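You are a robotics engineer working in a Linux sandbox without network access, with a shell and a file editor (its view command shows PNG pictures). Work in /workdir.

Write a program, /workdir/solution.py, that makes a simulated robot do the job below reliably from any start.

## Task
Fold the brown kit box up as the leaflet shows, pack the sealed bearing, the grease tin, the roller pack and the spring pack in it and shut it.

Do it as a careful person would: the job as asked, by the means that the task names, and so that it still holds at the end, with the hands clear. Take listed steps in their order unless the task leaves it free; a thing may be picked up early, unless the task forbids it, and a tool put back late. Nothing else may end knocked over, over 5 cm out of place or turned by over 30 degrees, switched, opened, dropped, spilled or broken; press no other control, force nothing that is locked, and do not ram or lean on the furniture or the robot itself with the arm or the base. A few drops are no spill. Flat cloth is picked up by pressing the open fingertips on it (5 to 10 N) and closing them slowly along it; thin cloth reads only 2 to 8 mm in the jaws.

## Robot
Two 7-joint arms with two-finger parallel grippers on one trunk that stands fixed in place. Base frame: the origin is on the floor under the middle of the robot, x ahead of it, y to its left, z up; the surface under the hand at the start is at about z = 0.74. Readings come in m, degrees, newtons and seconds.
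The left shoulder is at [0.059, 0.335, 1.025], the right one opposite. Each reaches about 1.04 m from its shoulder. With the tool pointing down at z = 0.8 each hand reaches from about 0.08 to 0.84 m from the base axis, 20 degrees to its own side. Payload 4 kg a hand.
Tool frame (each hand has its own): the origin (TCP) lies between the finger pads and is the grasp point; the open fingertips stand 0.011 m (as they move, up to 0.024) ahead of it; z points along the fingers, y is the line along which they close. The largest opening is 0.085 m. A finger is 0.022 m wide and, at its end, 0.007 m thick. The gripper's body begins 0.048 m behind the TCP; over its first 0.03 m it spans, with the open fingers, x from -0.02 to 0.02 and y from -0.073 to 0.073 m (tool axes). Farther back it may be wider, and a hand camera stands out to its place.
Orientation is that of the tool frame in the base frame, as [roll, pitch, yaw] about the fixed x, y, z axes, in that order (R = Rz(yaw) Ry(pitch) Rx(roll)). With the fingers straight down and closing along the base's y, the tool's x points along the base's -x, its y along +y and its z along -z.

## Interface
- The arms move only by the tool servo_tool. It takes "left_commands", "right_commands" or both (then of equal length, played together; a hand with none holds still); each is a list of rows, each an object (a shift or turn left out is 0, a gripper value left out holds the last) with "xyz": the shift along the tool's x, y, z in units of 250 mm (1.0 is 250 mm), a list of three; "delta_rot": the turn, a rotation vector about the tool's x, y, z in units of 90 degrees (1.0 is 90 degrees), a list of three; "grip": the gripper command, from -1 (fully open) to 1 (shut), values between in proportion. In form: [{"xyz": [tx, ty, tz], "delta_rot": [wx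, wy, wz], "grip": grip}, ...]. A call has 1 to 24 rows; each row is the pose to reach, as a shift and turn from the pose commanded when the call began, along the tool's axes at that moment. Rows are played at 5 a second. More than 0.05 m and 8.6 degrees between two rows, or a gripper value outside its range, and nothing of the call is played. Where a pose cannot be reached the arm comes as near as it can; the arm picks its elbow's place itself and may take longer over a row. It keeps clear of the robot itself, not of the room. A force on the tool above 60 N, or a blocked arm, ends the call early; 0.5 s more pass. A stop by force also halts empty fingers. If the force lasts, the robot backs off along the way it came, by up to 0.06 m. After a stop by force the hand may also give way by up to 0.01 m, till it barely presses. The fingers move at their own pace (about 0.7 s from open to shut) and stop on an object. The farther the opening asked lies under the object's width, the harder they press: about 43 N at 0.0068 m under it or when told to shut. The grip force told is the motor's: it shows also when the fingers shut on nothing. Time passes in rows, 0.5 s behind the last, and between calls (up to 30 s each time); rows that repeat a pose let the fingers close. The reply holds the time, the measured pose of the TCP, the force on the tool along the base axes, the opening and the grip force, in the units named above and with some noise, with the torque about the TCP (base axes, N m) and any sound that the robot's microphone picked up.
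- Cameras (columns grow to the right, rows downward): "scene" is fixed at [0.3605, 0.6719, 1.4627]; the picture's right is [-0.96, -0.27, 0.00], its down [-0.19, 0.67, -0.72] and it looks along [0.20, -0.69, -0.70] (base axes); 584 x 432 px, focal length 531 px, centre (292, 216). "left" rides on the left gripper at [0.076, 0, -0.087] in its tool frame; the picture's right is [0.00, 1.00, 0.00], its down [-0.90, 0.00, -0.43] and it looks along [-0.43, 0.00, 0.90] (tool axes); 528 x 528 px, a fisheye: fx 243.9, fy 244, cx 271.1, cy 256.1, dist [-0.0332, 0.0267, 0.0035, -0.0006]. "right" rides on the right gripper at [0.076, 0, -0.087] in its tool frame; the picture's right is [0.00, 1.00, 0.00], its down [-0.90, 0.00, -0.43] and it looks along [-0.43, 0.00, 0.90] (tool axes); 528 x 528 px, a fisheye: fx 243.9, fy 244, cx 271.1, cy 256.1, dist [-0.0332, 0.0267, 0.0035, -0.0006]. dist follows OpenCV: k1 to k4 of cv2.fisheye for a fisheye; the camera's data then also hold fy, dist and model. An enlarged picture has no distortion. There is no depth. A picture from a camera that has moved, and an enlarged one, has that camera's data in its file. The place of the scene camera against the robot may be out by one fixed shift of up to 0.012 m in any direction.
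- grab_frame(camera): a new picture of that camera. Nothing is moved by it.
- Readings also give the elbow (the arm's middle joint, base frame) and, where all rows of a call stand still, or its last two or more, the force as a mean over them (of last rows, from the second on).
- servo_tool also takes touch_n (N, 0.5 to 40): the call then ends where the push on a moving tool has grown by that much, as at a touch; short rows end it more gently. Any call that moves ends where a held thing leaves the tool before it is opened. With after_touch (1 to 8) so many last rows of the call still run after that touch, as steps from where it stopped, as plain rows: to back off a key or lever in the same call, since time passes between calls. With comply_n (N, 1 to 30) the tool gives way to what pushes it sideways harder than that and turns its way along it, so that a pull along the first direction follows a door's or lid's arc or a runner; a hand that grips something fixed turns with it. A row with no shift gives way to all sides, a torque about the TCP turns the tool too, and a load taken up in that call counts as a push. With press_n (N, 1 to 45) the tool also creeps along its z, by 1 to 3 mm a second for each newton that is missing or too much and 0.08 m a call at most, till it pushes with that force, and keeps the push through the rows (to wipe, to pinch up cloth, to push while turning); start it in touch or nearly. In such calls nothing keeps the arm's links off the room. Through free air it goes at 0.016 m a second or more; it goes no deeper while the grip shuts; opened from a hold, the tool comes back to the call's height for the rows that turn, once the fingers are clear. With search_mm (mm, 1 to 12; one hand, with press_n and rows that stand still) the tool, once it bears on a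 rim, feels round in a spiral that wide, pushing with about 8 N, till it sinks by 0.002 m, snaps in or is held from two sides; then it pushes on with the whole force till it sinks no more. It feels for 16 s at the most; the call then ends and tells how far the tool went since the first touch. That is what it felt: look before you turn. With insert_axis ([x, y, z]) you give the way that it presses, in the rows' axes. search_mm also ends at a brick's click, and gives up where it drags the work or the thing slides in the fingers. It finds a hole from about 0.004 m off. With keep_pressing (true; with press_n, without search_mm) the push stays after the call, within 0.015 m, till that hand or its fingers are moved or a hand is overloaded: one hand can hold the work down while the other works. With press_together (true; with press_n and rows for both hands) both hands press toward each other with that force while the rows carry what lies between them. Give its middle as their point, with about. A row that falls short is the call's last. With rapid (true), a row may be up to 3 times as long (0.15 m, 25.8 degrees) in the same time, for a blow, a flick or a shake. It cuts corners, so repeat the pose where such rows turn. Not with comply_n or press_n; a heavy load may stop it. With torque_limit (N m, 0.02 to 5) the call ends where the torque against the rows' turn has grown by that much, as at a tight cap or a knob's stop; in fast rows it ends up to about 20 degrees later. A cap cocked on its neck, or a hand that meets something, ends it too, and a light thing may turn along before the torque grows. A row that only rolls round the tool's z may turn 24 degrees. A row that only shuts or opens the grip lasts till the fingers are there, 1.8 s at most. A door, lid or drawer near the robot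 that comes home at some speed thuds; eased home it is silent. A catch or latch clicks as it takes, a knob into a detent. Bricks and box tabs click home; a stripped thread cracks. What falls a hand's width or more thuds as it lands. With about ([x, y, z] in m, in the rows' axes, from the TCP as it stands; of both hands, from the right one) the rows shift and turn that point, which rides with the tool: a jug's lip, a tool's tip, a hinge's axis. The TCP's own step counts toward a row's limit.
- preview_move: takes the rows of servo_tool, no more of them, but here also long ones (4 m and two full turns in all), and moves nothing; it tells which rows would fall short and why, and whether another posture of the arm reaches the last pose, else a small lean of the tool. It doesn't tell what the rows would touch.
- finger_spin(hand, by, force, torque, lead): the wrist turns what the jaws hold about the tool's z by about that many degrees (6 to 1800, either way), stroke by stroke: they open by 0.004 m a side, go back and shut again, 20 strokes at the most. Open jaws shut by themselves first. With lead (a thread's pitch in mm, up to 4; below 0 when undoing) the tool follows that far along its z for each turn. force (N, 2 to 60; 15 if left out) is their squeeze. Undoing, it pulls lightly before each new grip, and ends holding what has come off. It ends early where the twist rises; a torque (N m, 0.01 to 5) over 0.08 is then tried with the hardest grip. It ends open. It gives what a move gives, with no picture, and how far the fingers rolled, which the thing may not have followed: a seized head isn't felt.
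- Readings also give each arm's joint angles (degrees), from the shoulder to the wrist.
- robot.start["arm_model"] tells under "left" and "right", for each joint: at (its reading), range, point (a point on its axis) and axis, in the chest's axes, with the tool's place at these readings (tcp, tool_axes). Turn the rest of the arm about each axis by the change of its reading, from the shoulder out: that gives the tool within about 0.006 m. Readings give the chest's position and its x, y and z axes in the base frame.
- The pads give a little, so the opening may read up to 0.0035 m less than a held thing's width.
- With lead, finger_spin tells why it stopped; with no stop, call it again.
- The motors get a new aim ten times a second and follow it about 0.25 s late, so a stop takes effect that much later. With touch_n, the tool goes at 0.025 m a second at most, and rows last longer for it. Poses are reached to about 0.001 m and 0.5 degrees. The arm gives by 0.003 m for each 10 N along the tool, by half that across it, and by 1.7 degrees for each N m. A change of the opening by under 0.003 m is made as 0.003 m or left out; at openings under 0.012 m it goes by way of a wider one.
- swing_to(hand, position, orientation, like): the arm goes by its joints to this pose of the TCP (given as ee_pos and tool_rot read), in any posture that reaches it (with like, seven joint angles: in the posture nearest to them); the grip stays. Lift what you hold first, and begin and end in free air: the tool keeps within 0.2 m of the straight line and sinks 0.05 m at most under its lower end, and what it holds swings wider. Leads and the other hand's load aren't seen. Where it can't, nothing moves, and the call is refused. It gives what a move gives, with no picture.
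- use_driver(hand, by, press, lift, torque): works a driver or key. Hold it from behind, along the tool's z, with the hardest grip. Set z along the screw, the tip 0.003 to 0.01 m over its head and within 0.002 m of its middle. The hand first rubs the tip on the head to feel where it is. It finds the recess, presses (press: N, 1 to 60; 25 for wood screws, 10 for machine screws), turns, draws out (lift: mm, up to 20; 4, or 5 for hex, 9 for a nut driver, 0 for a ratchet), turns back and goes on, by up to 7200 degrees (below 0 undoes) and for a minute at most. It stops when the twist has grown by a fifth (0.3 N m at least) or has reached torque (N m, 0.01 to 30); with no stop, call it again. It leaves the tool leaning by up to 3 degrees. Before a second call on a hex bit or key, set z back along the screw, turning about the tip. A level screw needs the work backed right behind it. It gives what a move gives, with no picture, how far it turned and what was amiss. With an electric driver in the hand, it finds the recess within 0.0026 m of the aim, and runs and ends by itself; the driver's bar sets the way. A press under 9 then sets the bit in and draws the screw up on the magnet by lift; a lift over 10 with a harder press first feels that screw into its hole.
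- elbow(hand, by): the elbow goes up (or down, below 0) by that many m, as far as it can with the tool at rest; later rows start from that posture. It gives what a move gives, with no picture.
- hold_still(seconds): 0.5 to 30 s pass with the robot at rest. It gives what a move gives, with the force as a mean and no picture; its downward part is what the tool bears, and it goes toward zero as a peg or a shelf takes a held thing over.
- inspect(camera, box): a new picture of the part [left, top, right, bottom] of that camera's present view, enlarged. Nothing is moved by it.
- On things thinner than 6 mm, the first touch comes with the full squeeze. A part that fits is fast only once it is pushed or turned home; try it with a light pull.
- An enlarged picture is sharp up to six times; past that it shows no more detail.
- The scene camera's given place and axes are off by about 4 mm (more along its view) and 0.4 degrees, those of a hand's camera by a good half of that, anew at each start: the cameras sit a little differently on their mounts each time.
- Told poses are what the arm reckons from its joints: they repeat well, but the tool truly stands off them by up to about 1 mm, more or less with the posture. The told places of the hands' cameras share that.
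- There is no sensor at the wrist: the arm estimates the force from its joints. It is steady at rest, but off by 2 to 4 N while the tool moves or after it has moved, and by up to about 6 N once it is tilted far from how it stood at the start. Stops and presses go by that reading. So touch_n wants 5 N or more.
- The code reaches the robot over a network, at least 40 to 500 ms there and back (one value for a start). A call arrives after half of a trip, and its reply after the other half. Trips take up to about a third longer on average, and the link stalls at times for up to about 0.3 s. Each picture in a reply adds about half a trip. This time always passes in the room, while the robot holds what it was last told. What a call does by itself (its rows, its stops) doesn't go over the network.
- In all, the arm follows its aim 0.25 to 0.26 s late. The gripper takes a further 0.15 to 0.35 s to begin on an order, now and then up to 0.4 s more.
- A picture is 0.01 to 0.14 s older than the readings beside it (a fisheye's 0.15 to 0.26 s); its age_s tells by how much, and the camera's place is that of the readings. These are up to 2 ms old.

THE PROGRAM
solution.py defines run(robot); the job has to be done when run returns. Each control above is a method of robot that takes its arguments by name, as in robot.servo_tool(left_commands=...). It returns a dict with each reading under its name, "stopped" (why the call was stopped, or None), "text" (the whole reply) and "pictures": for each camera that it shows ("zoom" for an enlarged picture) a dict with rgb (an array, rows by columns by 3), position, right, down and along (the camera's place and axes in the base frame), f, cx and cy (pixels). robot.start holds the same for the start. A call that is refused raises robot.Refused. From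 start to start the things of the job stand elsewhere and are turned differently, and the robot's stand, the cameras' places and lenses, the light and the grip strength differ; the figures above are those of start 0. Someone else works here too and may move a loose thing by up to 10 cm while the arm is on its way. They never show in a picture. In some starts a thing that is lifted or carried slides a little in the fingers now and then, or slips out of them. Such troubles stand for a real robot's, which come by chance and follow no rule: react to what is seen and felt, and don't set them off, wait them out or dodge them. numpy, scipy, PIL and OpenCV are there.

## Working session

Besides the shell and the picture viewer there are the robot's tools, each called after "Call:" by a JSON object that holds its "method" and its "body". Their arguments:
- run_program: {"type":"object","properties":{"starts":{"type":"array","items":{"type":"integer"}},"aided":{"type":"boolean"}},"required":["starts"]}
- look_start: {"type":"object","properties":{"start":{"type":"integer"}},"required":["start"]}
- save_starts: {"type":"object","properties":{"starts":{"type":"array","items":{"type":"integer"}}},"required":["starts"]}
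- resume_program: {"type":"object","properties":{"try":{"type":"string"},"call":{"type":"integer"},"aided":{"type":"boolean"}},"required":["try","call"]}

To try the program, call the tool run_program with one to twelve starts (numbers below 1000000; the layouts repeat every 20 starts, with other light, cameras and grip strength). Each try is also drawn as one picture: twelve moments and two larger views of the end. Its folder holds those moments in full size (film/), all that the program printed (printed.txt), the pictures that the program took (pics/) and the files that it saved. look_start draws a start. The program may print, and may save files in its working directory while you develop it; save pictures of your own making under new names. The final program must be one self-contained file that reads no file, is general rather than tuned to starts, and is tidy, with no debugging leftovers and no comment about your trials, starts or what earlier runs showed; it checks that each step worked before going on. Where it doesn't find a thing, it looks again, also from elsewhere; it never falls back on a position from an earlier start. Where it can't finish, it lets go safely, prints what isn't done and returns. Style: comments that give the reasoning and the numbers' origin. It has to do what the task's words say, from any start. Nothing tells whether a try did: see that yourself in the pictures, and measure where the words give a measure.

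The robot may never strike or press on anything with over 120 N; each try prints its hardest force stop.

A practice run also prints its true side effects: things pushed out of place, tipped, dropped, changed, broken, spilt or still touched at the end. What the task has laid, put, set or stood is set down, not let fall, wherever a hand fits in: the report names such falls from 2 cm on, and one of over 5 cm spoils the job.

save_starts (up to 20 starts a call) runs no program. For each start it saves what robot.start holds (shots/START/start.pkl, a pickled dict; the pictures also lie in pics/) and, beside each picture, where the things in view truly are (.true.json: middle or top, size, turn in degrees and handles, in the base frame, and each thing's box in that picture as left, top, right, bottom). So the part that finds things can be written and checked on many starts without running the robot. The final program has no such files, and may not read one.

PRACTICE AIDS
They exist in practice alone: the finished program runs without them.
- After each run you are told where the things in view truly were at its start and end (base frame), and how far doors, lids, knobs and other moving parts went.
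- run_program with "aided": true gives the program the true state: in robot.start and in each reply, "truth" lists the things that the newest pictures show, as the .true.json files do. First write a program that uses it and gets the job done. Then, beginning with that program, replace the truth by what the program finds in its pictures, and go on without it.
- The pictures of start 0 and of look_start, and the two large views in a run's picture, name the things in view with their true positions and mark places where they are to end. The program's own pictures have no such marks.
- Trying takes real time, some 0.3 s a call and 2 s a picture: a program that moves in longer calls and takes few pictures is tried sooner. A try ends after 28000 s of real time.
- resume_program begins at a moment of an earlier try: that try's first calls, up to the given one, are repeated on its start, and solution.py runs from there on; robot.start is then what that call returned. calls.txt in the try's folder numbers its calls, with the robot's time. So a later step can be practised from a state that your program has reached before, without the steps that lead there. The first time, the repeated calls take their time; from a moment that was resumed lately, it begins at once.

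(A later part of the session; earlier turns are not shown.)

```bash
cd /workdir && cat p6_steps.py dev.py
```

```text
def jaws_between(inner, outer):
    """Jaws that close along v, with the ends of their pads at these two places (v, z)."""
    dv, dz = np.subtract(outer, inner)
    return tip((0, *outer), down(0, 0, np.degrees(np.arctan2(-dz, dv))), min(np.hypot(dv, dz), OPEN), -1)


# Packs along the back and round parts along the front, 10 mm clear of where the wings and
# the flap come down and with room for a finger between the two rows.
SLOTS = [(PACK, 34, -38), (PACK, -34, -38), (ROUND, 33, 22), (ROUND, -33, 22)]


class Job(Worker):
    """The leaflet's steps.  A crease is elastic up to 9 degrees and keeps 0.56 of what it is bent
    beyond that, so most panels have to be bent well past where they are to stay."""

    def __init__(self, robot):
        super().__init__(robot)
        self.felt = set()               # what the fingers have found to be in place

    def run(self):
        self.find_box()
        self.stages = [TRAY_NEEDS, LID_NEEDS]
        for s in (-1, 1):
            side = SIDE[s] + " side"
            self.arrange()
            self.insist(f"the {side} is not up", lambda: self.fold_side(s), lambda: self.box[side] > 62, [side], 6)
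        for e in (1, -1):
            for s in (-1, 1):
                ear = f"{SIDE[s]} {END[e]} ear"
                self.insist(f"the {ear} is not in", lambda: self.fold_ear(s, e), lambda: self.box[ear] > 70, [ear])
        front = ["front wall", "inner wall"]
        self.insist("the front wall is not up", self.raise_front, lambda: self.box["front wall"] > 35, front, 6)
        self.insist("the inner wall is not rolled in", self.roll_front, lambda: "inner wall" in self.felt, front)
        self.insist("the tabs are not in their slots", self.seat_tabs, lambda: "tabs" in self.felt)
        self.stages = [LID_NEEDS]
        self.arrange()
        lid = ["back wall", "lid"]
        self.insist("the back wall is not raised", self.raise_lid, lambda: self.box["back wall"] > 15, lid)
        self.stages = []
        for s in (1, -1):
            wing = SIDE[s] + " wing"
            self.insist(f"the {wing} is not folded", lambda: self.fold_wing(s), lambda: self.box[wing] > 35, lid + [wing])
        self.insist("the flap is not folded", self.fold_flap, lambda: self.box["flap"] > 35, lid + ["flap"])
        self.pack()
        self.look()
        self.insist("the lid is not bent", self.bend_lid, lambda: self.box["lid"] > 10, lid)
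        self.insist("the wings are not in", self.tuck_wings, lambda: self.lid_gap() < 40, lid + ["far wing", "near wing"])
        self.insist("the flap is not in", self.tuck_flap, lambda: self.lid_gap() < 16 and self.box["flap"] > 60, lid + ["flap"])
        # The walls hide the last 4 degrees of the lid from the cameras; those are felt.
        self.insist("the lid is not shut", self.press_lid, lambda: "lid" in self.felt and self.lid_gap() < 6, lid)
        self.rise(200)

    def lid_gap(self):
        """By how many degrees the lid stands open."""
        return 180 - self.box["back wall"] - self.box["lid"]

    # ---- the tray

    def fold_side(self, s):
        """Lifts a side's edge with a rubber pad, or, once it stands high enough, bends it over."""
        name, holder, axes = SIDE[s] + " side", down(0, -s * 10, -35), down(90, s * 3)
        start, w = self.box[name], OPEN if self.box[name] < 25 else SHUT

        def finger(out, z):
            return tip((s * (81.5 + out), 0, z), axes, w, s)

        self.move(left=[shifted(finger(55, 120), 120 * Y)], right=[tip((-s * 40, -70, 110), holder)])
        self.move(left=[finger(55, 70)], right=[tip((-s * 40, 0, 100), holder)])
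        # The holding finger stands in line with the other's push, or the blank would turn.
        self.press("right", (-s * 40, 0), holder, (-s * 4, 0, 24))
        if w == OPEN:
            # The edge lies 48 mm from the crease; aiming 8 mm short of that gives the pad its grip.
            arc = [finger(r * cos(a), r * sin(a) - 1 - 2 * (a == 0)) for a, r in (
                (0, 39.5), (10, 40), (20, 40), (30, 40.5), (45, 41.5), (58, 42.5), (70, 43.5)) if a >= start - 8]
            height = max(-2, 48 * sin(start) - 7)
            self.lower("left", finger(53, max(height, 6)))
            self.move(left=[finger(53, height), arc[0]], step=5, settle=1)
            self.move(left=arc[1:], step=5)
            self.move(left=[finger(53, 43), finger(53, 70)], step=20)
            self.box[name] = 30.0
        else:
            def behind(a, r=37):        # the finger is 14 mm thick
                return finger(r * cos(a) + 7 + 1.5 * sin(a), 1.5 + r * sin(a) - 1.5 * cos(a))

            self.lower("left", finger(55.5, 15))
            # At about 147 degrees the ears would jam on the blank.
            self.move(left=[behind(35, 40), behind(55, 39), behind(70, 38), *map(behind, (90, 110, 128, 141))],
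                      step=7, settle=1)
            self.move(left=[*map(behind, (128, 110, 90)), finger(24, 42), finger(24, 90)], step=15)
            self.box[name] = 70.0
        self.move(left=[shifted(finger(24, 120), 120 * Y)], right=[tip((-s * 40, -70, 110), holder)])

    def pinch_ear(self, hand, s, e):
        """Hooks an ear round with one finger and pinches it flat against its side."""
        name = f"{SIDE[s]} {END[e]} ear"

        def finger(inward, beyond, w=44, z=26):     # from the corner of the floor
            return tip((s * (81.5 - inward), e * (83 + beyond), z), down(90 * e), w, -s * e)

        hook = [(27, 30)] if self.box[name] > 60 else [(-42, 14), (-25, 30), (-6, 40), (14, 36), (27, 20)]
        self.move(**{hand: [finger(*hook[0], z=100), finger(*hook[0], z=65)]})
        self.lower(hand, finger(*hook[0]))
        self.move(**{hand: [finger(*spot) for spot in hook[1:] + [(29, 0), (22, -18)]]}, step=10)
        self.move(**{hand: [finger(17, -21, 30), finger(12, -22, 19), finger(7.5, -22, 9)]}, step=4, settle=2)
        self.move(**{hand: [finger(22, -16, 40), finger(29, 2), finger(27, 22), finger(27, 22, z=100)]}, step=15)
        self.box[name] = 90.0

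    def fold_ear(self, s, e):
        hand, other = HANDS[::e]
        holder = down(0, 0, -e * 20)
        self.move(**{hand: [tip((s * 80, e * 140, 130), down(90 * e), 44)], other: [tip((0, -e * 90, 130), holder)]})
        self.press(other, (0, -e * 50), holder, (0, 0, 20))
        self.pinch_ear(hand, s, e)
        self.move(**{hand: [tip((0, e * 150, 130), down(90 * e), 44)], other: [tip((0, -e * 60, 110), holder)]})

    def raise_front(self):
        """Lifts the front panels' free edge a little; once a finger fits under it, swings them up."""
        R, t = placements(self.box)["inner wall"]
        edge = self.frame.local(R @ (0, 188, 0) + t)
        holder = down(0, 0, -25)

        def pad(v, z, lean=3, w=OPEN):
            return tip((0, v, z), down(0, 0, lean), w, -1)

        self.move(left=[pad(200, 120)], right=[tip((0, -30, 110), holder)])
        self.press("right", (0, -30), holder, (0, 3, 24))
        if edge[2] < 6:
            self.move(left=[pad(196, 35)])
            self.lower("left", pad(196, 6))
            self.move(left=[pad(196, -1), pad(180, -1.5)], step=5, settle=2)
            # Where the edge stopped the pad tells the preload that keeps it there.
            felt = 180 + (self.frame.R.T @ self.arms.lag("left"))[1] - 188.5
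            self.move(left=[pad(v + felt, z) for v, z in ((180, 8), (178, 16), (174, 24), (168, 34))], step=5)
            self.move(left=[pad(v + felt, z) for v, z in ((174, 26), (180, 18), (184, 14), (192, 14), (200, 14))], step=4)
            self.box["front wall"] = 6.0
        else:
            self.move(left=[pad(202, 35, 30, 34)], settle=2)
            self.lower("left", pad(200, 12, 30, 34))
            self.move(left=[pad(198, 3.5, 30, 34), pad(181, 3.5, 30, 34)], step=8)
            self.move(left=[pad(86.5 + 89 * cos(a), 1.5 + 89 * sin(a), lean, 34) for a, lean in (
                (10, 30), (20, 28), (35, 25), (50, 20), (70, 15), (88, 10))], step=8)
            # Against the ears the wall stops, and the next crease begins to bend.
            self.move(left=[pad(v, z, 5, 34) for v, z in ((72, 87), (60, 78), (54, 70))], step=6)
            self.move(left=[pad(v, z, 5, 34) for v, z in ((62, 80), (80, 88), (110, 86), (140, 78), (160, 74))], step=12)
            self.box.update({"front wall": 50.0, "wall top": 16.0, "inner wall": 6.0})
        self.move(left=[shifted(self.pose("left"), 60 * Z)], right=[tip((0, -35, 110), holder)])

    def roll_front(self):
        """Rolls the inner wall over the front ears and pinches it upright."""
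        def hold(z, w):
            return tip((0, -84, z), down(-90), w)

        def finger(v, z):
            return tip((0, v, z), down(0, 0, 10))

        # The sides still lean out, which lifts the ears' tips into the roll.  Pressing the back
        # ears down stands both sides upright and holds the box as well.
        self.move(left=[finger(165, 135)], right=[hold(110, OPEN)])
        self.lower("right", hold(62, OPEN))
        self.move(right=[hold(44, OPEN), hold(38, 78), hold(33, 72)], step=6, settle=2)
        self.lower("left", finger(165, 62))
        self.move(left=[finger(*spot) for spot in (
            (130, 76), (100, 84), (75, 84), (58, 72), (50, 56), (48, 44), (50, 34), (55, 26))], step=6)
        self.move(left=[finger(*spot) for spot in (
            (48, 46), (52, 60), (66, 74), (90, 82), (120, 82), (135, 82), (135, 125))], step=12)
        self.box.update({"front wall": 51.0, "wall top": 42.0, "inner wall": 27.0})
        # The outer finger backs the wall while the inner one follows the panel round.
        self.move(left=[jaws_between((105, 125), (155, 75)), jaws_between((70, 90), (122, 32))])
        self.move(left=[jaws_between((55, 90), (103, 35)), jaws_between((44, 84), (87, 36))], step=8, settle=1)
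        for inner, outer in (((50, 73), 34), ((54, 66), 33), ((52, 56), 32), ((52, 45), 30), ((55, 36), 27),
                             ((61, 28), 24), ((68, 23), 21), ((75, 20), 19), ((81, 18), 18)):
            self.move(left=[jaws_between(inner, (87, outer))], step=8, settle=2)
        # The tabs now drag on the floor; a pinch near it brings them over their slots.
        self.move(left=[jaws_between((62, 18), (98, 18))], settle=3)
        for inner, outer in (((62, 9), (98, 9)), ((66, 9), (88, 9)), ((70, 10), (88, 9)), ((74, 11), (88, 9)),
                             ((78, 11.5), (88, 10)), ((82, 11), (86, 10.5)), ((82, 7), (86, 7))):
            self.move(left=[jaws_between(inner, outer)], step=8, settle=2)
        if 6 < self.arms.measured("left").w < 12:       # two walls with the ears' gap between
            self.felt.add("inner wall")
            self.box.update({"front wall": 90.0, "wall top": 80.0, "inner wall": 100.0, "far side": 90.0, "near side": 90.0})
        self.move(left=[jaws_between((68, 11), (98, 11)), jaws_between((55, 11), (108, 11))], step=8, settle=2)
        self.move(left=[shifted(self.pose("left"), 90 * Z)], right=[hold(37, OPEN), hold(70, OPEN)], step=15)

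    def seat_tabs(self):
        """Presses on the wall's top until the tabs click into the floor."""
        self.arms.heard = ""
        self.move(left=[tip((0, 81, 100), down()), tip((0, 81, 66), down())], settle=3)
        tare = self.arms.force("left")[2]
        for z in range(54, 33, -4):
            self.move(left=[tip((0, 81, z), down())], step=4, settle=2)
            if self.arms.force("left")[2] - tare > 24:
                break
        top = z + self.arms.lag("left")[2]
        if "click" in self.arms.heard or 46 < top < 53:
            self.felt.add("tabs")
        self.move(left=[tip((0, 81, 66), down())], step=8)
        self.box.update({"wall top": 90.0, "inner wall": 90.0})

    # ---- the lid

    def hold_wall(self, right):
        """The left hand grips the front wall, the wrist leaning out of the other's way."""
        def grip(z, w=40):
            return tip((15, 83, z), down(0, 15), w)

        self.move(left=[grip(120)], right=[right])
        self.move(left=[grip(65)])
        self.lower("left", grip(22))
        self.move(left=[grip(22, 8)], settle=1)
        if not 6 < self.jaws("left", SHUT) < 13:
            raise Missed

    def raise_lid(self):
        """Tips the tray so that a finger gets under the lid, and swings the back wall up by it."""
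        self.hold_wall(tip((-40, -160, 130), down(-90), 44))
        for s in (-1, 1):               # holding them down has unbent the back ears, which would stop the wall
            self.pinch_ear("right", s, -1)
        self.move(right=[tip((0, -250, 130), down(-45), SHUT)])
        level, pivot, tilt = self.pose("left"), np.array([0, 88, 0]), turn(X, -9)

        def under(back, lean):
            return tip(on_lid(back, 0, 175, -9), down(0, 0, lean))

        self.move(left=[Pose(pivot + tilt @ (level.p - pivot), tilt @ level.R, SHUT)],
                  right=[tip((0, -365, 110), down(0, 0, -45))])
        self.move(right=[tip((0, -360, 14), down(0, 0, -45)), tip((0, -310, 14), down(0, 0, -45))], step=25)
        self.move(left=[level], right=[under(12, -45)], step_turn=3, settle=1)
        self.move(right=[under(*stop) for stop in ((25, -45), (45, -40), (65, -30), (80, -25), (96, -20))], step=15, settle=1)
        self.move(right=[under(back, -30) for back in (80, 60, 45, 30, 20)] + [tip((0, -365, 85), down(0, 0, -30))], step=20)
        self.box.update({"back wall": 28.0, "lid": 0.0})
        self.let_go()

    def fold_wing(self, s):
        """Takes a wing between the jaws and turns it to 95 degrees: bent further, it would
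        no longer press on the side wall, and only that keeps the lid shut."""
        name, rest = SIDE[s] + " wing", (self.box["back wall"], self.box["lid"])
        start = self.box[name]
        self.hold_wall(shifted(wing_grip(s, *rest, start, 70, 87), 60 * Z))
        self.move(right=[wing_grip(s, *rest, start, 70, 87)])
        self.lower("right", wing_grip(s, *rest, start, 70))
        self.move(right=[wing_grip(s, 60, 0, start, 30)], step=20)
        self.move(right=[wing_grip(s, 60, 0, start, SHUT)], settle=3)
        if self.arms.measured("right").w > 1.5:
            self.move(right=[wing_grip(s, 60, 0, fold, SHUT) for fold in (45, 70, 95)], step_turn=5, settle=1)
            self.move(right=[wing_grip(s, 60, 0, 50, SHUT)], step_turn=5)
            self.box[name] = start = 50.0
        self.jaws("right", 40)
        self.move(right=[wing_grip(s, *rest, start, 50), wing_grip(s, *rest, start, 50, 87)])
        self.let_go()

    def fold_flap(self):
        """Takes the flap between the jaws and turns it to 105 degrees, lowering the lid meanwhile."""
        def grip(back, lid, fold, w=SHUT, out=15, slope=None):
            slope = back + lid + fold if slope is None else slope
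            return tip(on_lid(back, lid, 163, u=-25) + out * np.array([0, -cos(slope), sin(slope)]),
                       down(0, 0, slope - 90), w)

        rest, start = (self.box["back wall"], self.box["lid"]), self.box["flap"]
        self.hold_wall(shifted(grip(*rest, start, OPEN, 90, 45 + start), 40 * Z))
        self.move(right=[grip(*rest, start, OPEN, 90, 45 + start)])
        self.lower("right", grip(*rest, start, OPEN, 15, 45 + start))
        self.move(right=[grip(55, 0, start, 30)], step=20)
        self.move(right=[grip(55, 0, start)], settle=3)
        end = 55, 0, start
        if self.arms.measured("right").w > 1.5:
            self.move(right=[grip(back, 0, fold) for back, fold in ((50, 25), (42, 50), (36, 75), (30, 105))],
                      step_turn=5, settle=1)
            self.move(right=[grip(30, 0, 75), grip(30, 0, 52)], step_turn=5)
            end, self.box["flap"] = (30, 0, 52), 52.0
        self.jaws("right", 40)
        self.move(right=[grip(*end, 40, 90)])
        self.let_go()

    # ---- packing and shutting

    def pack(self):
        """Fills the slots; each round begins with a look at where all four parts now are."""
        for _ in range(12):
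            self.survey()
            loose, empty = list(self.bench.parts), []
            for kind, u, v in SLOTS:
                slot = Frame(*self.frame.world((u, v, 0))[:2], self.frame.yaw)
                there = [part for part in loose if part.kind is kind and apart(part, slot) < 9]
                loose = [part for part in loose if not any(part is other for other in there)]
                if not there:
                    empty.append((kind, slot))
            if not empty:
                return
            choices = [(part, slot) for kind, slot in empty for part in loose if part.kind is kind]
            if not choices:
                raise Trouble(f"a {empty[0][0].name} was not found")

            def rank(part, slot):
                # A part that has slipped into the box may lie in another's slot.
                blocked = any(apart(other, slot) < 50 for other in loose if other is not part)
                return blocked, apart(part, self.frame) > 90, part.kind is ROUND, apart(part, slot)

            self.carry(*min(choices, key=lambda choice: rank(*choice)), CARD)
        raise Trouble("not all parts are packed")

    def bend_lid(self):
        """Pushes the lid from behind until the back wall stands and the lid's own crease bends."""
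        axes, rest = down(0, 0, -45), (self.box["back wall"], self.box["lid"])

        def behind(back, lid, off=-9):
            return tip(on_lid(back, lid, 135, off), axes)

        self.move(right=[tip((0, -380, self.free_height()), axes)])
        self.move(right=[tip((0, -370, 80), axes), behind(*rest, -30)])
        self.move(right=[behind(*stop) for stop in ((45, 7), (65, 7), (88, 7), (90, 20), (90, 35), (90, 50))], step=15)
        self.move(right=[behind(*stop) for stop in ((80, 42), (60, 33), (40, 25), (25, 20))], step=20)
        self.move(right=[shifted(self.pose("right"), -70 * Y)])
        self.box.update({"back wall": 44.0, "lid": 20.0})

    def tuck_wings(self):
        """A finger on each side presses the wings in and leads the lid down by them."""
        def both(*stops):
            return {"left": [wing_pusher(-1, *stop) for stop in stops], "right": [wing_pusher(1, *stop) for stop in stops]}

        rest = self.box["back wall"], self.box["lid"]
        start = both((130, *rest, 17))
        above = self.free_height() - on_lid(*rest, 105)[2]
        over = {hand: self.reachable(hand, shifted(path[0], above * Z)) for hand, path in start.items()}
        self.move(left=[shifted(over["left"], 200 * Y)], right=[shifted(over["right"], -60 * Y)])
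        self.move(**{hand: [over[hand], *start[hand]] for hand in HANDS}, settle=2)
        tare = self.arms.force("right") - self.arms.force("left")
        # The wings go to about 100 degrees; under 87 they would land on the side walls.
        self.move(**both(*((u, *rest, off) for u, off in ((116, 17), (100, 21), (92, 25), (86, 28), (82, 29)))),
                  step=6, settle=3)
        if (self.frame.R.T @ (self.arms.force("right") - self.arms.force("left") - tare))[0] < 4:    # 5 N each, if met
            self.move(**start, step=8)
            return
        self.move(**both(*((82, *stop, 29) for stop in ((62, 22), (84, 24), (90, 32), (90, 42), (90, 52), (90, 62)))),
                  step=8, settle=1)
        self.move(**both((100, 90, 62, 29)), step=8)
        self.box.update({"back wall": 87.0, "lid": 66.0, "far wing": 87.0, "near wing": 87.0})
        self.rise(self.free_height())
        self.move(left=[shifted(self.pose("left"), 150 * Y)])

    def back_up(self, left):
        """A finger of the right hand stands behind the back wall, so that the box cannot slide away."""
        axes = down(0, 0, -30)
        self.move(left=[left], right=[tip((0, -125, self.free_height()), axes)])
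        self.move(right=[tip((0, -120, 70), axes)])
        self.lower("right", tip((0, -110, 36), axes))
        self.move(right=[tip((0, -95, 36), axes)], step=8)

    def tuck_flap(self):
        """An open finger's pad folds the flap in behind the front wall as it draws the lid down."""
        def pad(gap, fold, off=0.0):    # on the flap's outer face, 28 mm from its crease
            a = gap - fold
            return tip(on_lid(89, 91 - gap, 163) + 28 * np.array([0, cos(a), sin(a)])
                       + (1.5 + off) * np.array([0, -sin(a), cos(a)]), down(0, 0, 15), OPEN, -1)

        gap, fold = self.lid_gap(), self.box["flap"]
        self.back_up(pad(gap, fold, 60))
        self.move(left=[pad(gap, fold, 30), pad(gap, fold, 2)], step=15)
        self.move(left=[pad(*stop) for stop in (
            (30, 65), (30, 80), (29, 92), (25, 102), (19, 106), (14, 105), (11, 103))], step=6, settle=1)
        self.move(left=[pad(11, 103, 10), pad(14, 103, 12)], right=[shifted(self.pose("right"), -20 * Y)], step=6)
        self.box.update({"back wall": 89.0, "lid": 80.0, "flap": 90.0})

    def press_lid(self):
        axes = down(0, 0, 15)
        self.back_up(tip((0, 60, 125), axes))
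        self.move(left=[tip((0, 60, 85), axes)])
        self.move(left=[tip((0, 60, 50), axes)], step=4, settle=3)
        if fingertips(self.arms.measured("left"))[2] < 55:  # shut, it lies 52 mm high, and the finger leans
            self.felt.add("lid")
        self.move(left=[tip((0, 60, 80), axes)], right=[shifted(self.pose("right"), -20 * Y)], step=8)
        self.box.update({"back wall": 90.0, "lid": 90.0})


def run(robot):
    job = Job(robot)
    try:
        job.run()
        print("The box is folded, packed and shut.")
    except (Trouble, robot.Refused) as trouble:
        print("Not done:", trouble)
        try:
            job.let_go()
            job.rise(230)
        except (Trouble, robot.Refused) as further:
            print("The hands could not be taken clear:", further)


# ================= development hooks =================
import sys as _sys, pickle as _pickle, traceback as _tb, time as _time
_LOG=open('log.txt','w')
def _log(*a): print(*a,file=_LOG,flush=True)
_SHORT={'left side':'far side','right side':'near side','left front ear':'far front ear','right front ear':'near front ear','left back ear':'far back ear','right back ear':'near back ear','lid flap':'flap','left lid wing':'far wing','right lid wing':'near wing'}
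_AB={'far side':'Fs','near side':'Ns','far front ear':'Ff','near front ear':'Nf','far back ear':'Fb','near back ear':'Nb','front wall':'F','wall top':'T','inner wall':'I','back wall':'B','lid':'L','flap':'P','far wing':'Fw','near wing':'Nw'}
_AGE={}; _T={}; _LAST={}; _DATA=[]; _J=[]
def _where():
    return '/'.join(f'{f.name}' for f in _tb.extract_stack()[:-2] if f.name not in('run','<lambda>','insist','<module>','_mv','move','_run','<genexpr>','<listcomp>') and f.filename==_where.__code__.co_filename)
class _Robot:
    def __init__(s,r): s.r=r; s.start=r.start; s.Refused=r.Refused; s.n=0
    def __getattr__(s,k):
        def f(**kw):
            r=getattr(s.r,k)(**kw); s.n+=1
            t=r.get('truth')
            if k=='grab_frame' and t:
                for x in (t if isinstance(t,list) else t['things']):
                    n=x['name'].replace('brown kit box ',''); n=_SHORT.get(n,n); o=_T.get(n)
                    if o and 'centre' in x and 'lead' not in n and 'plug' not in n and 'now' not in x and np.hypot(*(np.array(o['centre'][:2])-x['centre'][:2]))>.012: _log('   moved',n,o['centre'],'->',x['centre'],'tilt',x.get('tilt'))
                    _T[n]=x; _AGE[n]=s.n
            return r
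        return f
def _true():
    b=_T.get('brown kit box')
    if not b: return None
    yaw=(b['yaw']%360)-180
    if 'back wall' in _T: a=-np.array(_T['back wall']['axis']); yaw=(yaw+np.degrees(np.arctan2(a[1],a[0])))/2
    return dict(x=b['centre'][0]*1000,y=b['centre'][1]*1000,yaw=yaw,**{k:_T[k]['now'] for k in CREASES if k in _T and _AGE[k]>_J[0].robot.n-8})
_track=track
def track(box,pictures,moved=()):
    t0=_time.process_time(); r=_track(box,pictures,moved); t=_true(); j=_J[0]
    _DATA.append(dict(box=dict(box),moved=list(moved),true=t,where=_where(),pics=[(dict(p.data,rgb=cv2.imencode('.png',p.data['rgb'])[1]),p.mount.copy()) for p in pictures]))
    o=f"#{len(_DATA)-1} c{j.robot.n} t{j.arms.reply['clock']:.0f} {_where()} "
    if r is None: o+='LOST '; r0=box
    else: r0=r
    o+=f"({r0['x']:.0f},{r0['y']:.0f},{r0['yaw']:.0f}) "
    if t:
        o+=f"err({r0['x']-t['x']:.1f},{r0['y']-t['y']:.1f},{r0['yaw']-t['yaw']:.1f}) "
        for k in CREASES:
            if k not in t and k in moved: o+=f'{_AB[k]}={r0[k]:.0f} '
            if k in t and (k in moved or abs(t[k]-_LAST.get(k,(0,0))[0])>4 or abs(r0[k]-_LAST.get(k,(0,0))[1])>4): o+=f"{_AB[k]}={r0[k]:.0f}/{t[k]:.0f} "; _LAST[k]=(t[k],r0[k])
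    else: o+=' '.join(f"{_AB[k]}={r0[k]:.0f}" for k in moved)
    _log(o); return r
_move=Arms.move
def _mv(self,frame,step=35.0,step_turn=7.0,**kw):
    paths={h:[frame.world(p) for p in kw[h]] for h in HANDS if h in kw}; rows=self.cut(paths,step,step_turn); g=999
    for k in range(len(next(iter(rows.values())))):
        (a,ra),(b,rb)=[hand_balls(rows[h][k] if h in rows else self.aim[h]) for h in HANDS]
        g=min(g,(np.linalg.norm(a[:,None]-b,axis=2)-ra[:,None]-rb).min())
    f=[x for x in _tb.extract_stack()[:-1] if x.name not in('move','jaws','lower','go','_mv2')][-1]; w=f'{f.name}:{f.lineno}'
    if g<8: _log(f'   GAP {g:.0f} {w}')
    if g<-8: raise Trouble('gap')
    r=_move(self,frame,step,step_turn,**kw); R=self.reply
    extra=[l for l in R['text'].split('\n') if l and not l.startswith(('stops so','left_','right_','chest','clock','left joints','right joints','truth'))]
    F=_J[0].frame if _J[0].box else WORLD
    print(f"c{_J[0].robot.n} {w}",*[f"{h[0]} p{F.local(self.measured(h).p+self.measured(h).R[:,2]*tip_ahead(self.measured(h).w)).round().astype(int)} lag{(F.R.T@self.lag(h)).round(1)} F{(F.R.T@self.force(h)).round().astype(int)} w{self.measured(h).w:.1f} q{np.round(R[h+'_joint angles']).astype(int).tolist()}".replace(", ",",") for h in paths],R['stopped'] or '',*extra,file=_MOVES,flush=True)
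    if R['stopped'] and not(kw.get('carrying') and kw.get('touch') and 'left the' not in R['stopped']): _log('   stop',w,R['stopped'][:70])
    for l in extra:
        if not l.startswith('stopped'): _log('   ',w,l[:110])
    return r
Arms.move=_mv
_MOVES=open('moves.txt','w')
_bp=best_place
def best_place(bench,now,stages):
    p=_bp(bench,now,stages); _log('   place',np.round(p),f'cost {place_cost(bench,now,p,stages):.0f}',[(q.kind.name[0],round(q.x),round(q.y)) for q in bench.parts]); return p
_carry=Worker.carry
def _c(self,part,target,floor=0.0):
    r=_carry(self,part,target,floor); _log('   carry',part.kind.name[0],np.round(part[1:]),'->',np.round(target),r); return r
Worker.carry=_c
_ji=Job.__init__
def _i(self,robot): _ji(self,robot); _J.append(self)
Job.__init__=_i
_run=run
def run(robot):
    try: _run(_Robot(robot))
    except Exception: _log(_tb.format_exc()); print(_tb.format_exc()[-600:])
    _pickle.dump(_DATA,open('looks.pkl','wb'))
```

```bash
cd /workdir && cat mkres.py tr.sh lg.sh mk.sh dry2.py && ls runs | tail -12 && ./lg.sh 062_start9 30
```

```text
"""mkres.py RUN LOOK 'code' : builds a solution.py that resumes after that look (prints the call to resume at)"""
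import sys,os,re,glob
from lk import *
run,k,code=int(sys.argv[1]),int(sys.argv[2]),sys.argv[3]
d=looks(run)[k]; P=pics(d); box=track(d['box'],P,d['moved'])
call=[l for l in open(glob.glob(f'runs/{run:03d}_*/log.txt')[0]) if l.startswith(f'#{k} ')][0].split()[1][1:]
open('/tmp/res.py','w').write(f'''
_TRACE=[]
_mv0=Arms.move
def _show(tag,cams=('scene',)):
    j=_J[0]
    for c in cams: j.robot.grab_frame(camera=c)
    t=_true(); F=j.frame
    _log('  T',tag,f"({{t['x']-F.x:.1f}},{{t['y']-F.y:.1f}},{{t['yaw']-F.yaw:.1f}})",' '.join(f"{{_AB[k]}}={{_T[k]['now']:.0f}}" for k in _TRACE if k in _T),*[f"{{h[0]}}{{(F.R.T@j.arms.force(h)).round().astype(int)}}" for h in HANDS])
def _mv2(self,frame,**kw):
    n=max(len(kw[h]) for h in HANDS if h in kw)
    if not _TRACE or kw.get('step',35)>20: return _mv0(self,frame,**kw)
    for i in range(n):
        r=_mv0(self,frame,**dict(kw,**{{h:[kw[h][min(i,len(kw[h])-1)]] for h in HANDS if h in kw}})); _show(i)
    return r
Arms.move=_mv2
def _resumed(self):
    self.box={ {a:float(b) for a,b in box.items()} }
    self.mounts={ {h:[float(x) for x in p[1]] for h,p in zip(HANDS,d['pics'])} }
    self.mounts={{h:np.array(m) for h,m in self.mounts.items()}}
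    self.place=self.frame; lid=["back wall","lid"]; front=["front wall","inner wall"]; _show('start',('left','right','scene'))
'''+''.join('    '+l+'\n' for l in code.split('\n'))+'Job.run=_resumed\n')
os.system('./mk.sh dev.py /tmp/res.py'); print('resume at call',call)
#!/bin/bash
cut -c1-${2:-140} /workdir/runs/$(printf %03d $1)_*/log.txt
#!/bin/bash
# compact log of a run: lg.sh RUN[_startN] [from-look] [width]
sed -E 's/ c[0-9]+ t[0-9]+//; s/arrange\///; s/pack\/survey/ps/; s/ \([-0-9]+,[-0-9]+,[-0-9]+\) err/ /' /workdir/runs/*$1*/log.txt | awk -v n=${2:-0} '/^#/{k=substr($1,2)+0} k>=n' | grep -v "survey (.*) $\|ps (.*) $\|   moved [sgr]\|GAP [0-9]* fold_side" | cut -c1-${3:-110} | awk '!s[$0]++' | tr -s ' ' | sed 's/ look / /' | tr '\n' '|'; echo
#!/bin/bash
cat p1_core.py p2_see.py p3_bench.py p4_plan.py p5_job.py p6_steps.py "$@" > solution.py; python3 -m py_compile solution.py; python3 -m pyflakes solution.py 2>/dev/null | grep -v redefinition
true
"""kinematic dry run of solution.py (built with dev.py) on the stored layouts"""
import sys,os,glob,pickle,json,traceback,numpy as np,dry
from multiprocessing import Pool
def one(i):
    G={'__name__':'sol'}; src=open('/workdir/solution.py').read().replace("open('log.txt'",f"open('/tmp/log{i}.txt'").replace("open('moves.txt'",f"open('/tmp/moves{i}.txt'").replace("open('looks.pkl'","open('/tmp/looks.pkl'").replace("if g<-8: raise","if 0: raise")
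    exec(compile(src,'solution.py','exec'),G); g=type('g',(),G)
    if glob.glob(f'views/{i}.pkl'): D=[d for d in pickle.load(open(f'views/{i}.pkl','rb')) if d['cam']!='scene' and d['tag'] in('start','survey')]
    else: S=pickle.load(open(f'shots/{i}/start.pkl','rb')); D=[dict(cam=h,pic=S['pictures'][h]) for h in g.HANDS]
    P=[g.Picture(d['pic'],np.zeros(6)) for d in D]; box=g.refine(g.find_blank(P),P)[0]; B=g.Bench(P,box,[]); T={}
    for f in glob.glob(f'shots/{i}/pics/*.true.json'):
        for t in json.load(open(f))['things']: T[t['name']]=t
    B.parts=[g.Part(g.PACK if 'pack' in k else g.ROUND,t['centre'][0]*1000,t['centre'][1]*1000,t['yaw']) for k,t in T.items() if k.split()[0] in('sealed','grease','roller','spring')]
    near=g.distance_from(g.covered([g.part_points(p,0) for p in B.parts]))<45; B.clear=np.where(near,50,B.clear)
    G.update(find_blank=lambda p:box,refine=lambda b,*a,**k:(b,999),misfit=lambda *a:0,track=lambda b,*a:b,Bench=lambda *a:B,PartFinder=lambda *a:type("F",(),dict(confirm=lambda s,e:e))())
    g.Worker.pictures=lambda s,h=None:[type('P',(),dict(bench=0,at=lambda *a:np.zeros(1),project=lambda *a:0))()]
    c=g.Worker.carry
    def carry(s,part,target,floor=0):
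        r=c(s,part,target,floor); B.parts=[p._replace(x=target.x,y=target.y,yaw=target.yaw) if p is part else p for p in B.parts]; return r
    g.Worker.carry=carry; m=g.Arms.measured
    def measured(s,h):
        p=m(s,h); f=sys._getframe(1); n=f.f_code.co_name
        if n in('jaws','holding'): f=f.f_back; n=f.f_code.co_name
        return p._replace(w={'drag':3,'hold_wall':9.5,'fold_wing':3,'fold_flap':3,'roll_front':9}.get(n) or (f.f_locals['part'].kind.width if n=='carry' else p.w))
    g.Arms.measured=measured
    g.Arms.force=lambda s,h: np.array([0,0,4*max(0,3+11*abs(s.aim[h].R[2,0])+7*abs(s.aim[h].R[2,1])-(s.aim[h].p+s.aim[h].R[:,2]*24)[2])])
    f0=g.Arms.force; g.Arms.force=lambda s,h: np.array([9.*(h=="right")*(abs(g._J[0].frame.local(g.fingertips(s.aim[h]))[0])<90),0,0]) if sys._getframe(1).f_code.co_name=="tuck_wings" else f0(s,h)
    st=g.Job.seat_tabs
    def seat(s): st(s); s.felt.add("tabs")
    g.Job.seat_tabs=seat
    class R(dry.Dry):
        def note(s,kind,val):
            st=[f for f in traceback.extract_stack() if f.filename=='solution.py' and f.name not in('move','_mv','f','lower','jaws','go','<lambda>')]
            if 'leaflet' in kind or 'bench' in kind: return
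            k=(kind,f'{st[-1].name}:{st[-1].lineno}');s.issues[k]=max(s.issues.get(k,-1e9),round(val))
    r=R(i); G['run'](r); L=open(f'/tmp/log{i}.txt').read().split('\n')
    return f"{i} t{r.t:.0f} calls {r.calls} "+'; '.join(f'{k[0]}@{k[1]}={v}' for k,v in r.issues.items())+' '.join(sorted({l.strip() for l in L if 'GAP' in l}))
with Pool(2) as p: print('\n'.join(p.map(one,list(map(int,sys.argv[1:])))))
056_start8
057_start8
058_start8
059_start8
060_start8
061_start17
061_start2
061_start7
061_start9
062_start17
062_start7
062_start9
#31 (-0.0,-0.6,0.5) |#32 (0.3,0.1,0.4) B=41 L=19/19 |#33 (-0.3,-1.1,0.7) B=87 L=63/64 P=56/53 Fw=90/87 Nw=85/87 |#34 (-0.2,-0.8,0.5) B=79 L=70/64 P=47/54 Nb=90/92 |#35 (-0.2,-0.4,0.5) B=79 L=71/66 P=51/57 |#36 (-0.5,-0.4,0.3) B=88 L=78/78 P=70/92 |
```

```bash
cd /workdir && cat lk.py | head -30; grep -n "tuck_flap\|back_up\|press_lid" runs/062_start9/moves.txt | sed 's/ q\[[^]]*\]//g' | cut -c1-170 | head -9; grep "tuck_flap" runs/062_start17/moves.txt | sed 's/ q\[[^]]*\]//g' | cut -c1-170; cat p2_see.py | sed -n 60,130p
```

```text
"""helpers to replay saved looks: from lk import *"""
import pickle,glob,sys
exec(''.join(open('/workdir/'+f).read() for f in('p1_core.py','p2_see.py','p3_bench.py','p4_plan.py')))
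def looks(run): return pickle.load(open(glob.glob(f'/workdir/runs/*{run}*/looks.pkl' if isinstance(run,str) else f'/workdir/runs/{run:03d}_*/looks.pkl')[0],'rb'))
def pics(d): return [Picture(dict(p,rgb=cv2.imdecode(p['rgb'],1)),m) for p,m in d['pics']]
def crop(p,centre,r,size=260,overlay=None,masks=False):
    x,y=p.project(np.array(centre,float)); im=np.ascontiguousarray(p.data['rgb'][...,::-1])
    if masks: im=np.uint8(p.bench[...,None]*np.array([60,160,60])+p.card[...,None]*np.array([60,140,220]))
    k=size/(2*r); M=np.array([[k,0,size/2-k*x],[0,k,size/2-k*y]]); im=cv2.warpAffine(im,M,(size,size))
    for o in overlay or []: cv2.polylines(im,[np.int32((p.project(o)*k+M[:,2])*8)],True,(255,0,0),1,cv2.LINE_AA,3)
    return im
def save(rows): cv2.imwrite('/workdir/pics/a.png',np.vstack([np.hstack(r) for r in rows]))
351:c458 back_up:1471 l p[  0  63 189] lag[0.3 0.  0.4] F[0 0 1] w85.0 r p[   0 -125  170] lag[-0.5 -0.1 -0. ] F[-3  0  1] w0.0 
352:c459 back_up:1472 r p[   1 -121   70] lag[ 0.6 -0.5 -0.2] F[-2  0  0] w0.0 
353:c460 back_up:1473 r p[   0 -110   36] lag[ 0.4 -0.2 -0.1] F[-5  1  0] w0.0 
354:c461 back_up:1474 r p[  0 -96  36] lag[ 0.4 -0.9  0.3] F[-3  0  0] w0.0 
355:c462 tuck_flap:1485 l p[  0  38 136] lag[ 0.2 -0.2 -0.2] F[1 0 2] w85.0 
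356:c463 tuck_flap:1486 l p[ 1 32 69] lag[0.8 0.4 4.7] F[-1  3  9] w85.0 
357:c464 tuck_flap:1488 l p[ 0 44 74] lag[-0.1  0.2  0.5] F[-1 -1  2] w85.0 r p[   1 -115   36] lag[ 0.8 -0.4  0.3] F[-4  2  1] w0.0 
360:c469 back_up:1471 l p[  1  55 198] lag[ 0.6 -0.2  0.4] F[-1 -1  2] w85.0 r p[   1 -125  171] lag[ 1.3 -0.3  0.8] F[-4  1 -2] w0.0 
361:c470 back_up:1472 r p[   0 -120   70] lag[-0.1  0.1 -0.3] F[-3  1  1] w0.0 
c477 tuck_flap:1485 l p[  0  35 144] lag[ 0.3 -0.7  0.6] F[0 1 1] w85.0 
c478 tuck_flap:1486 l p[ 0 29 76] lag[ 0.4 -2.3 11.2] F[-4  4 17] w85.0 
c479 tuck_flap:1488 l p[ 1 37 78] lag[ 0.7 -6.7  5. ] F[ 0 -6  7] w85.0 r p[   0 -116   35] lag[-0.2 -0.8 -1. ] F[-1  1  1] w0.0 
c488 tuck_flap:1485 l p[  1  32 153] lag[ 0.6 -0.8  0.6] F[0 1 2] w84.8 
c489 tuck_flap:1486 l p[ 0 32 65] lag[ 0.3 -0.   0.9] F[1 1 1] w85.0 
c490 tuck_flap:1488 l p[ 0 44 73] lag[ 0.4 -0.2  0.3] F[-1  1  0] w85.0 r p[  -1 -116   35] lag[-0.5 -1.  -0.7] F[-1  2  0] w0.0 
c499 tuck_flap:1485 l p[  1  38 134] lag[ 0.7 -0.9  0.1] F[ 0 -1  0] w84.8 
c500 tuck_flap:1486 l p[ 1 33 66] lag[0.9 0.5 1. ] F[1 1 2] w85.0 
c501 tuck_flap:1488 l p[ 1 44 74] lag[0.9 0.2 0.5] F[-1 -1  0] w84.8 r p[   0 -116   36] lag[ 0.2 -0.5 -0.4] F[0 3 0] w0.0 
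        pixels = np.rint(self.project(np.concatenate(outlines)) * 8).astype(np.int32)
        for polygon in np.split(pixels, np.cumsum([len(o) for o in outlines])[:-1]):
            cv2.fillPoly(mask, [polygon], 1, shift=3)
        return mask


# ------------------------------------------------------------------ the box

CARD = 3.0                              # thickness
SIDE = {1: "far", -1: "near"}
END = {1: "front", -1: "back"}
Panel = namedtuple("Panel", "parent hinge outward outline")


def blank_panels():
    """The kit box's cut, as measured on the flat blank in enlarged pictures: for each panel
    its parent, a point of its crease, the way it lies from there, and its corners."""
    def mirrored(half):
        return half + [(-u, v) for u, v in half[::-1]]

    panels = {
        "floor": (None, (0, 0), (0, 1), mirrored([(81.5, -86.5), (81.5, 86.5)])),
        "front wall": ("floor", (0, 86.5), (0, 1), mirrored([(81.5, 86.5), (81.5, 135.7)])),
        "wall top": ("front wall", (0, 135.7), (0, 1), mirrored([(78, 135.7), (78, 142.5)])),
        "inner wall": ("wall top", (0, 142.5), (0, 1), mirrored(
            [(77.5, 142.5), (75, 188), (62, 188), (60, 191), (30, 191), (28, 188)])),
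        "back wall": ("floor", (0, -86.5), (0, -1), mirrored([(81.5, -135.5), (81.5, -86.5)])),
        "lid": ("back wall", (0, -135.5), (0, -1), mirrored([(77, -298.4), (77, -135.5)])),
        "flap": ("lid", (0, -298.4), (0, -1), mirrored([(60, -338.4), (71, -298.4)])),
    }
    for s, name in SIDE.items():
        def sided(corners):
            return [(s * u, v) for u, v in corners]
        panels[name + " side"] = ("floor", (s * 81.5, 0), (s, 0), sided(
            [(81.5, -83.2), (129.3, -83.2), (129.3, 83.2), (81.5, 83.2)]))
        panels[name + " wing"] = ("lid", (s * 77, 0), (s, 0), sided(
            [(77, -290.5), (117, -275.3), (117, -188), (104, -163.5), (94, -151), (85, -144.5), (77, -143)]))
        for e, end in ((1, 142), (-1, 138.5)):
            panels[f"{name} {END[e]} ear"] = (name + " side", (0, e * 83.2), (0, e), sided(
                [(u, e * v) for u, v in ((83.5, 83.2), (127.7, 83.2), (127.3, 122), (117.5, end), (83.5, end))]))
    return {name: Panel(parent, np.array([*hinge, CARD / 2]), np.array([*outward, 0.0]), np.array(corners, float))
            for name, (parent, hinge, outward, corners) in panels.items()}


def rim(corners, spacing, start=0.0):
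    """Points along a closed outline, and the outline's direction at each."""
    corners = np.asarray(corners, float)
    points, directions = [], []
    for a, b in zip(corners, np.roll(corners, -1, 0)):
        length = np.linalg.norm(b - a)
        n = int(np.ceil(length / spacing))
        points += [a + (b - a) * (i + start) / n for i in range(n)]
        directions += [(b - a) / length] * n
    return np.array(points), np.array(directions)


def with_z(points, z):
    return np.column_stack([points, np.full(len(points), float(z))])


PANELS = blank_panels()
CREASES = [name for name in PANELS if name != "floor"]
POSE = ["x", "y", "yaw"]
BORDERS = {name: rim(panel.outline, 20.0)[0] for name, panel in PANELS.items()}    # the fisheye bends lines
RIMS = {name: rim(panel.outline, 5.0, 0.5) for name, panel in PANELS.items()}


def placements(box):
    """Each panel's rotation and shift from the flat blank into the world.  A box is a
    dict of its x, y and yaw and the angle of every crease."""
    placed = {"floor": (turn(Z, box["yaw"]), np.array([box["x"], box["y"], 0.0]))}
```

```bash
cd /workdir && python3 - <<'E'
s=open('mkres.py').read()
s=s.replace("run,k,code=int(sys.argv[1]),int(sys.argv[2]),sys.argv[3]","run,k,code=sys.argv[1],int(sys.argv[2]),sys.argv[3]")
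s=s.replace("f'runs/{run:03d}_*/log.txt'","f'runs/*{run}*/log.txt'")
open('mkres.py','w').write(s)
E
./lg.sh 062_start17 30; python3 mkres.py 062_start9 33 '_TRACE[:]=["back wall","lid","flap","far wing","inner wall"]
self.tuck_flap()
self.look("back wall","lid","flap")'
```

```text
#30 (0.9,0.1,-0.0) B=40 L=23/21 Fw=44/41 Nw=41/41 |#31 (0.1,-0.3,0.1) B=86 L=61/62 Fw=92/87 Nw=88/87 |#32 (-0.3,-0.6,0.1) B=88 L=57/57 P=49/49 |#33 (-0.1,-0.7,0.1) B=85 L=65/66 P=58/56 Nb=90/89 |#34 (0.2,-0.7,0.3) B=87/86 L=81/81 P=115/91 |#35 (0.3,-0.1,-0.3) B=88/88 L=88/93 P=115/87 |
resume at call 457
```

Call:
{"method": "resume_program", "body": {"try": "062_start9", "call": 457, "aided": true}}

```text
start 9: the program ran to its end; ended at 1138 s after 34 calls; force stops 0; side effects: none; picture: runs/063_start9/film.png
truly, at the start (base frame, m): brown kit box middle [0.439, 0.063, 0.741], turned 149.0 degrees; sealed bearing middle [0.48, 0.36, 0.749], turned 136.0 degrees; brown kit box inside top [0.438, 0.062, 0.743], turned 149.0 degrees; grease tin middle [0.704, 0.237, 0.75], turned 138.0 degrees; roller pack middle [0.33, -0.337, 0.751], turned -32.0 degrees; spring pack middle [0.518, -0.227, 0.751], turned -83.0 degrees; brown kit box wall top middle [0.511, 0.182, 0.741], turned to -0.0 degrees (shut 90.0, open 0.0); brown kit box inner wall middle [0.526, 0.206, 0.741], turned to 0.0 degrees (shut 90.0, open 0.0); brown kit box front wall middle [0.497, 0.158, 0.741], turned to -0.0 degrees (shut 90.0, open 0.0); brown kit box right front ear middle [0.407, 0.215, 0.741], turned to -0.0 degrees (shut 90.0, open 0.0); brown kit box left front ear middle [0.588, 0.104, 0.741], turned to -0.0 degrees (shut 90.0, open 0.0); brown kit box left back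 ear middle [0.471, -0.086, 0.741], turned to 0.0 degrees (shut 90.0, open 0.0); brown kit box left lid wing middle [0.405, -0.175, 0.741], turned to 0.0 degrees (shut 90.0, open 0.0); brown kit box right side middle [0.348, 0.119, 0.741], turned to 0.0 degrees (shut 90.0, open 0.0); brown kit box left side middle [0.529, 0.008, 0.741], turned to -0.0 degrees (shut 90.0, open 0.0); brown kit box back wall middle [0.381, -0.031, 0.741], turned to -0.0 degrees (shut 90.0, open 0.0)
truly, at the end (base frame, m): brown kit box middle [0.439, 0.084, 0.741], turned -179.0 degrees; brown kit box lid flap middle [0.438, 0.146, 0.885], turned to 47.0 degrees (shut 90.0, open 0.0); brown kit box wall top middle [0.438, 0.168, 0.791], turned to 87.1 degrees (shut 90.0, open 0.0); brown kit box right lid wing middle [0.361, 0.075, 0.826], turned to 86.6 degrees (shut 90.0, open 0.0); brown kit box lid middle [0.439, 0.061, 0.839], turned to 54.8 degrees (shut 90.0, open 0.0); brown kit box front wall middle [0.438, 0.171, 0.766], turned to 89.4 degrees (shut 90.0, open 0.0); brown kit box inner wall middle [0.438, 0.164, 0.767], turned to 92.1 degrees (shut 90.0, open 0.0); brown kit box left lid wing middle [0.517, 0.076, 0.826], turned to 86.6 degrees (shut 90.0, open 0.0); brown kit box right side middle [0.357, 0.083, 0.766], turned to 89.0 degrees (shut 90.0, open 0.0); brown kit box back wall middle [0.44, -0.003, 0.766], turned to 88.4 degrees (shut 90.0, open 0.0); brown kit box left side middle [0.521, 0.085, 0.766], turned to 88.9 degrees (shut 90.0, open 0.0); yellow plug middle [0.319, -0.402, 0.747], turned -90.0 degrees; yellow lead middle [0.472, -0.402, 0.743]; yellow plug middle [0.319, -0.448, 0.747], turned -90.0 degrees; box leaflet middle [0.731, -0.091, 0.873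], turned -89.0 degrees
truly, parts that move: brown kit box wall top turns from 90 (shut) to 0 (open) degrees: -0 at the start, -0 to 98.7 on the way, 87.1 at the end; brown kit box inner wall turns from 90 (shut) to 0 (open) degrees: 0 at the start, 0 to 109 on the way, 92.1 at the end; brown kit box front wall turns from 90 (shut) to 0 (open) degrees: -0 at the start, -0 to 96.8 on the way, 89.4 at the end; brown kit box right front ear turns from 90 (shut) to 0 (open) degrees: -0 at the start, -0.4 to 170.4 on the way, 89.6 at the end; brown kit box left front ear turns from 90 (shut) to 0 (open) degrees: -0 at the start, -0.1 to 170.2 on the way, 89.6 at the end; brown kit box left back ear turns from 90 (shut) to 0 (open) degrees: 0 at the start, -0.1 to 172 on the way, 96.1 at the end; brown kit box left lid wing turns from 90 (shut) to 0 (open) degrees: 0 at the start, 0 to 97 on the way, 86.6 at the end; brown kit box right side turns from 90 (shut) to 0 (open) degrees: 0 at the start, 0 to 134.3 on the way, 89 at the end
The box is folded, packed and shut.
```

```bash
cd /workdir && ./tr.sh 63; grep tuck_flap runs/063_start9/moves.txt | sed 's/ q\[[^]]*\]//g' | cut -c1-90; ls runs/063_start9/pics | tr '\n' ' '
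```

```text
  T start (0.3,1.1,-0.4)  l[-2 -1  1] r[-2  2 -1]
  T 0 (0.3,1.1,-0.4) B=89 L=56 P=53 Fw=87 I=92 l[0 1 0] r[-3 -2 -1]
  T 0 (0.3,1.1,-0.7) B=89 L=55 P=53 Fw=87 I=92 l[ 0 -1  3] r[-2 -1 -2]
  T 1 (0.3,1.1,-0.7) B=89 L=55 P=66 Fw=87 I=92 l[0 0 1] r[-3  0 -2]
  T 0 (0.3,1.1,-0.4) B=89 L=54 P=68 Fw=87 I=92 l[-2 -1  2] r[-3  0 -2]
  T 1 (0.3,1.1,-0.4) B=89 L=54 P=72 Fw=87 I=92 l[-1  0  2] r[-3 -1 -2]
  T 2 (0.3,1.1,-0.4) B=89 L=54 P=78 Fw=87 I=92 l[0 0 3] r[-3 -1 -2]
  T 3 (0.3,1.1,-0.4) B=89 L=54 P=62 Fw=87 I=92 l[ 0 -1  2] r[-3 -1 -2]
  T 4 (0.3,1.1,-0.4) B=89 L=57 P=68 Fw=87 I=92 l[-2  0  7] r[-3 -1 -2]
  T 5 (0.3,1.1,-0.7) B=87 L=62 P=68 Fw=87 I=92 l[-4  4 19] r[-2 -4 -2]
  T 6 (0.3,1.1,-0.7) B=86 L=65 P=67 Fw=87 I=92 l[-5  4 25] r[-2 -5 -2]
  T 0 (0.3,1.1,-0.7) B=91 L=61 P=67 Fw=87 I=92 l[-2 -7 22] r[-2  1  0]
  T 1 (0.3,1.1,-0.7) B=91 L=59 P=67 Fw=87 I=92 l[-1 -7 13] r[-2  1  0]
#0 c34 t1137 _resumed/look (439,84,1) err(-0.4,-0.3,0.1) F=90/89 T=90/87 B=77/88 L=68/55 P=28/47 Fs=90/89 Fw=90/87 Ns=90/89 Nw=84/87 
c9 tuck_flap:1485 l p[  0  50 162] lag[ 0.4 -0.1  0.2] F[ 0 -1  3] w85.0 
c11 tuck_flap:1485 l p[  1  40 136] lag[ 0.9  1.  -0.7] F[0 0 1] w85.0 
c13 tuck_flap:1486 l p[  0  37 128] lag[0.4 0.5 0.2] F[-2 -1  2] w85.0 
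c15 tuck_flap:1486 l p[  1  33 123] lag[0.6 1.  0.2] F[-1  0  2] w85.0 
c17 tuck_flap:1486 l p[  0  29 116] lag[0.4 0.6 0.1] F[0 0 3] w85.0 
c19 tuck_flap:1486 l p[  0  27 103] lag[ 0.3  0.3 -0.4] F[ 0 -1  2] w85.0 
c21 tuck_flap:1486 l p[ 1 29 89] lag[1.4 0.7 2.4] F[-2  0  7] w85.0 
c23 tuck_flap:1486 l p[ 2 30 83] lag[ 1.5 -0.1  9.8] F[-4  4 19] w85.0 
c25 tuck_flap:1486 l p[ 2 31 79] lag[ 2.3 -0.8 14.1] F[-5  4 25] w85.0 
c27 tuck_flap:1488 l p[ 3 35 78] lag[ 2.9 -6.5 13.6] F[-2 -7 22] w85.0 r p[   0 -114   37]
c29 tuck_flap:1488 l p[ 3 38 81] lag[ 2.9 -5.6  8. ] F[-1 -7 13] w85.0 r p[   0 -114   37]
515_right.json 515_right.png 516_left.json 516_left.png 517_right.json 517_right.png 518_scene.json 518_scene.png 523_scene.json 523_scene.png 525_scene.json 525_scene.png 527_scene.json 527_scene.png 529_scene.json 529_scene.png 531_scene.json 531_scene.png 533_scene.json 533_scene.png 535_scene.json 535_scene.png 537_scene.json 537_scene.png 539_scene.json 539_scene.png 541_scene.json 541_scene.png 543_scene.json 543_scene.png 545_scene.json 545_scene.png 548_left.json 548_left.png 549_right.json 549_right.png 
```

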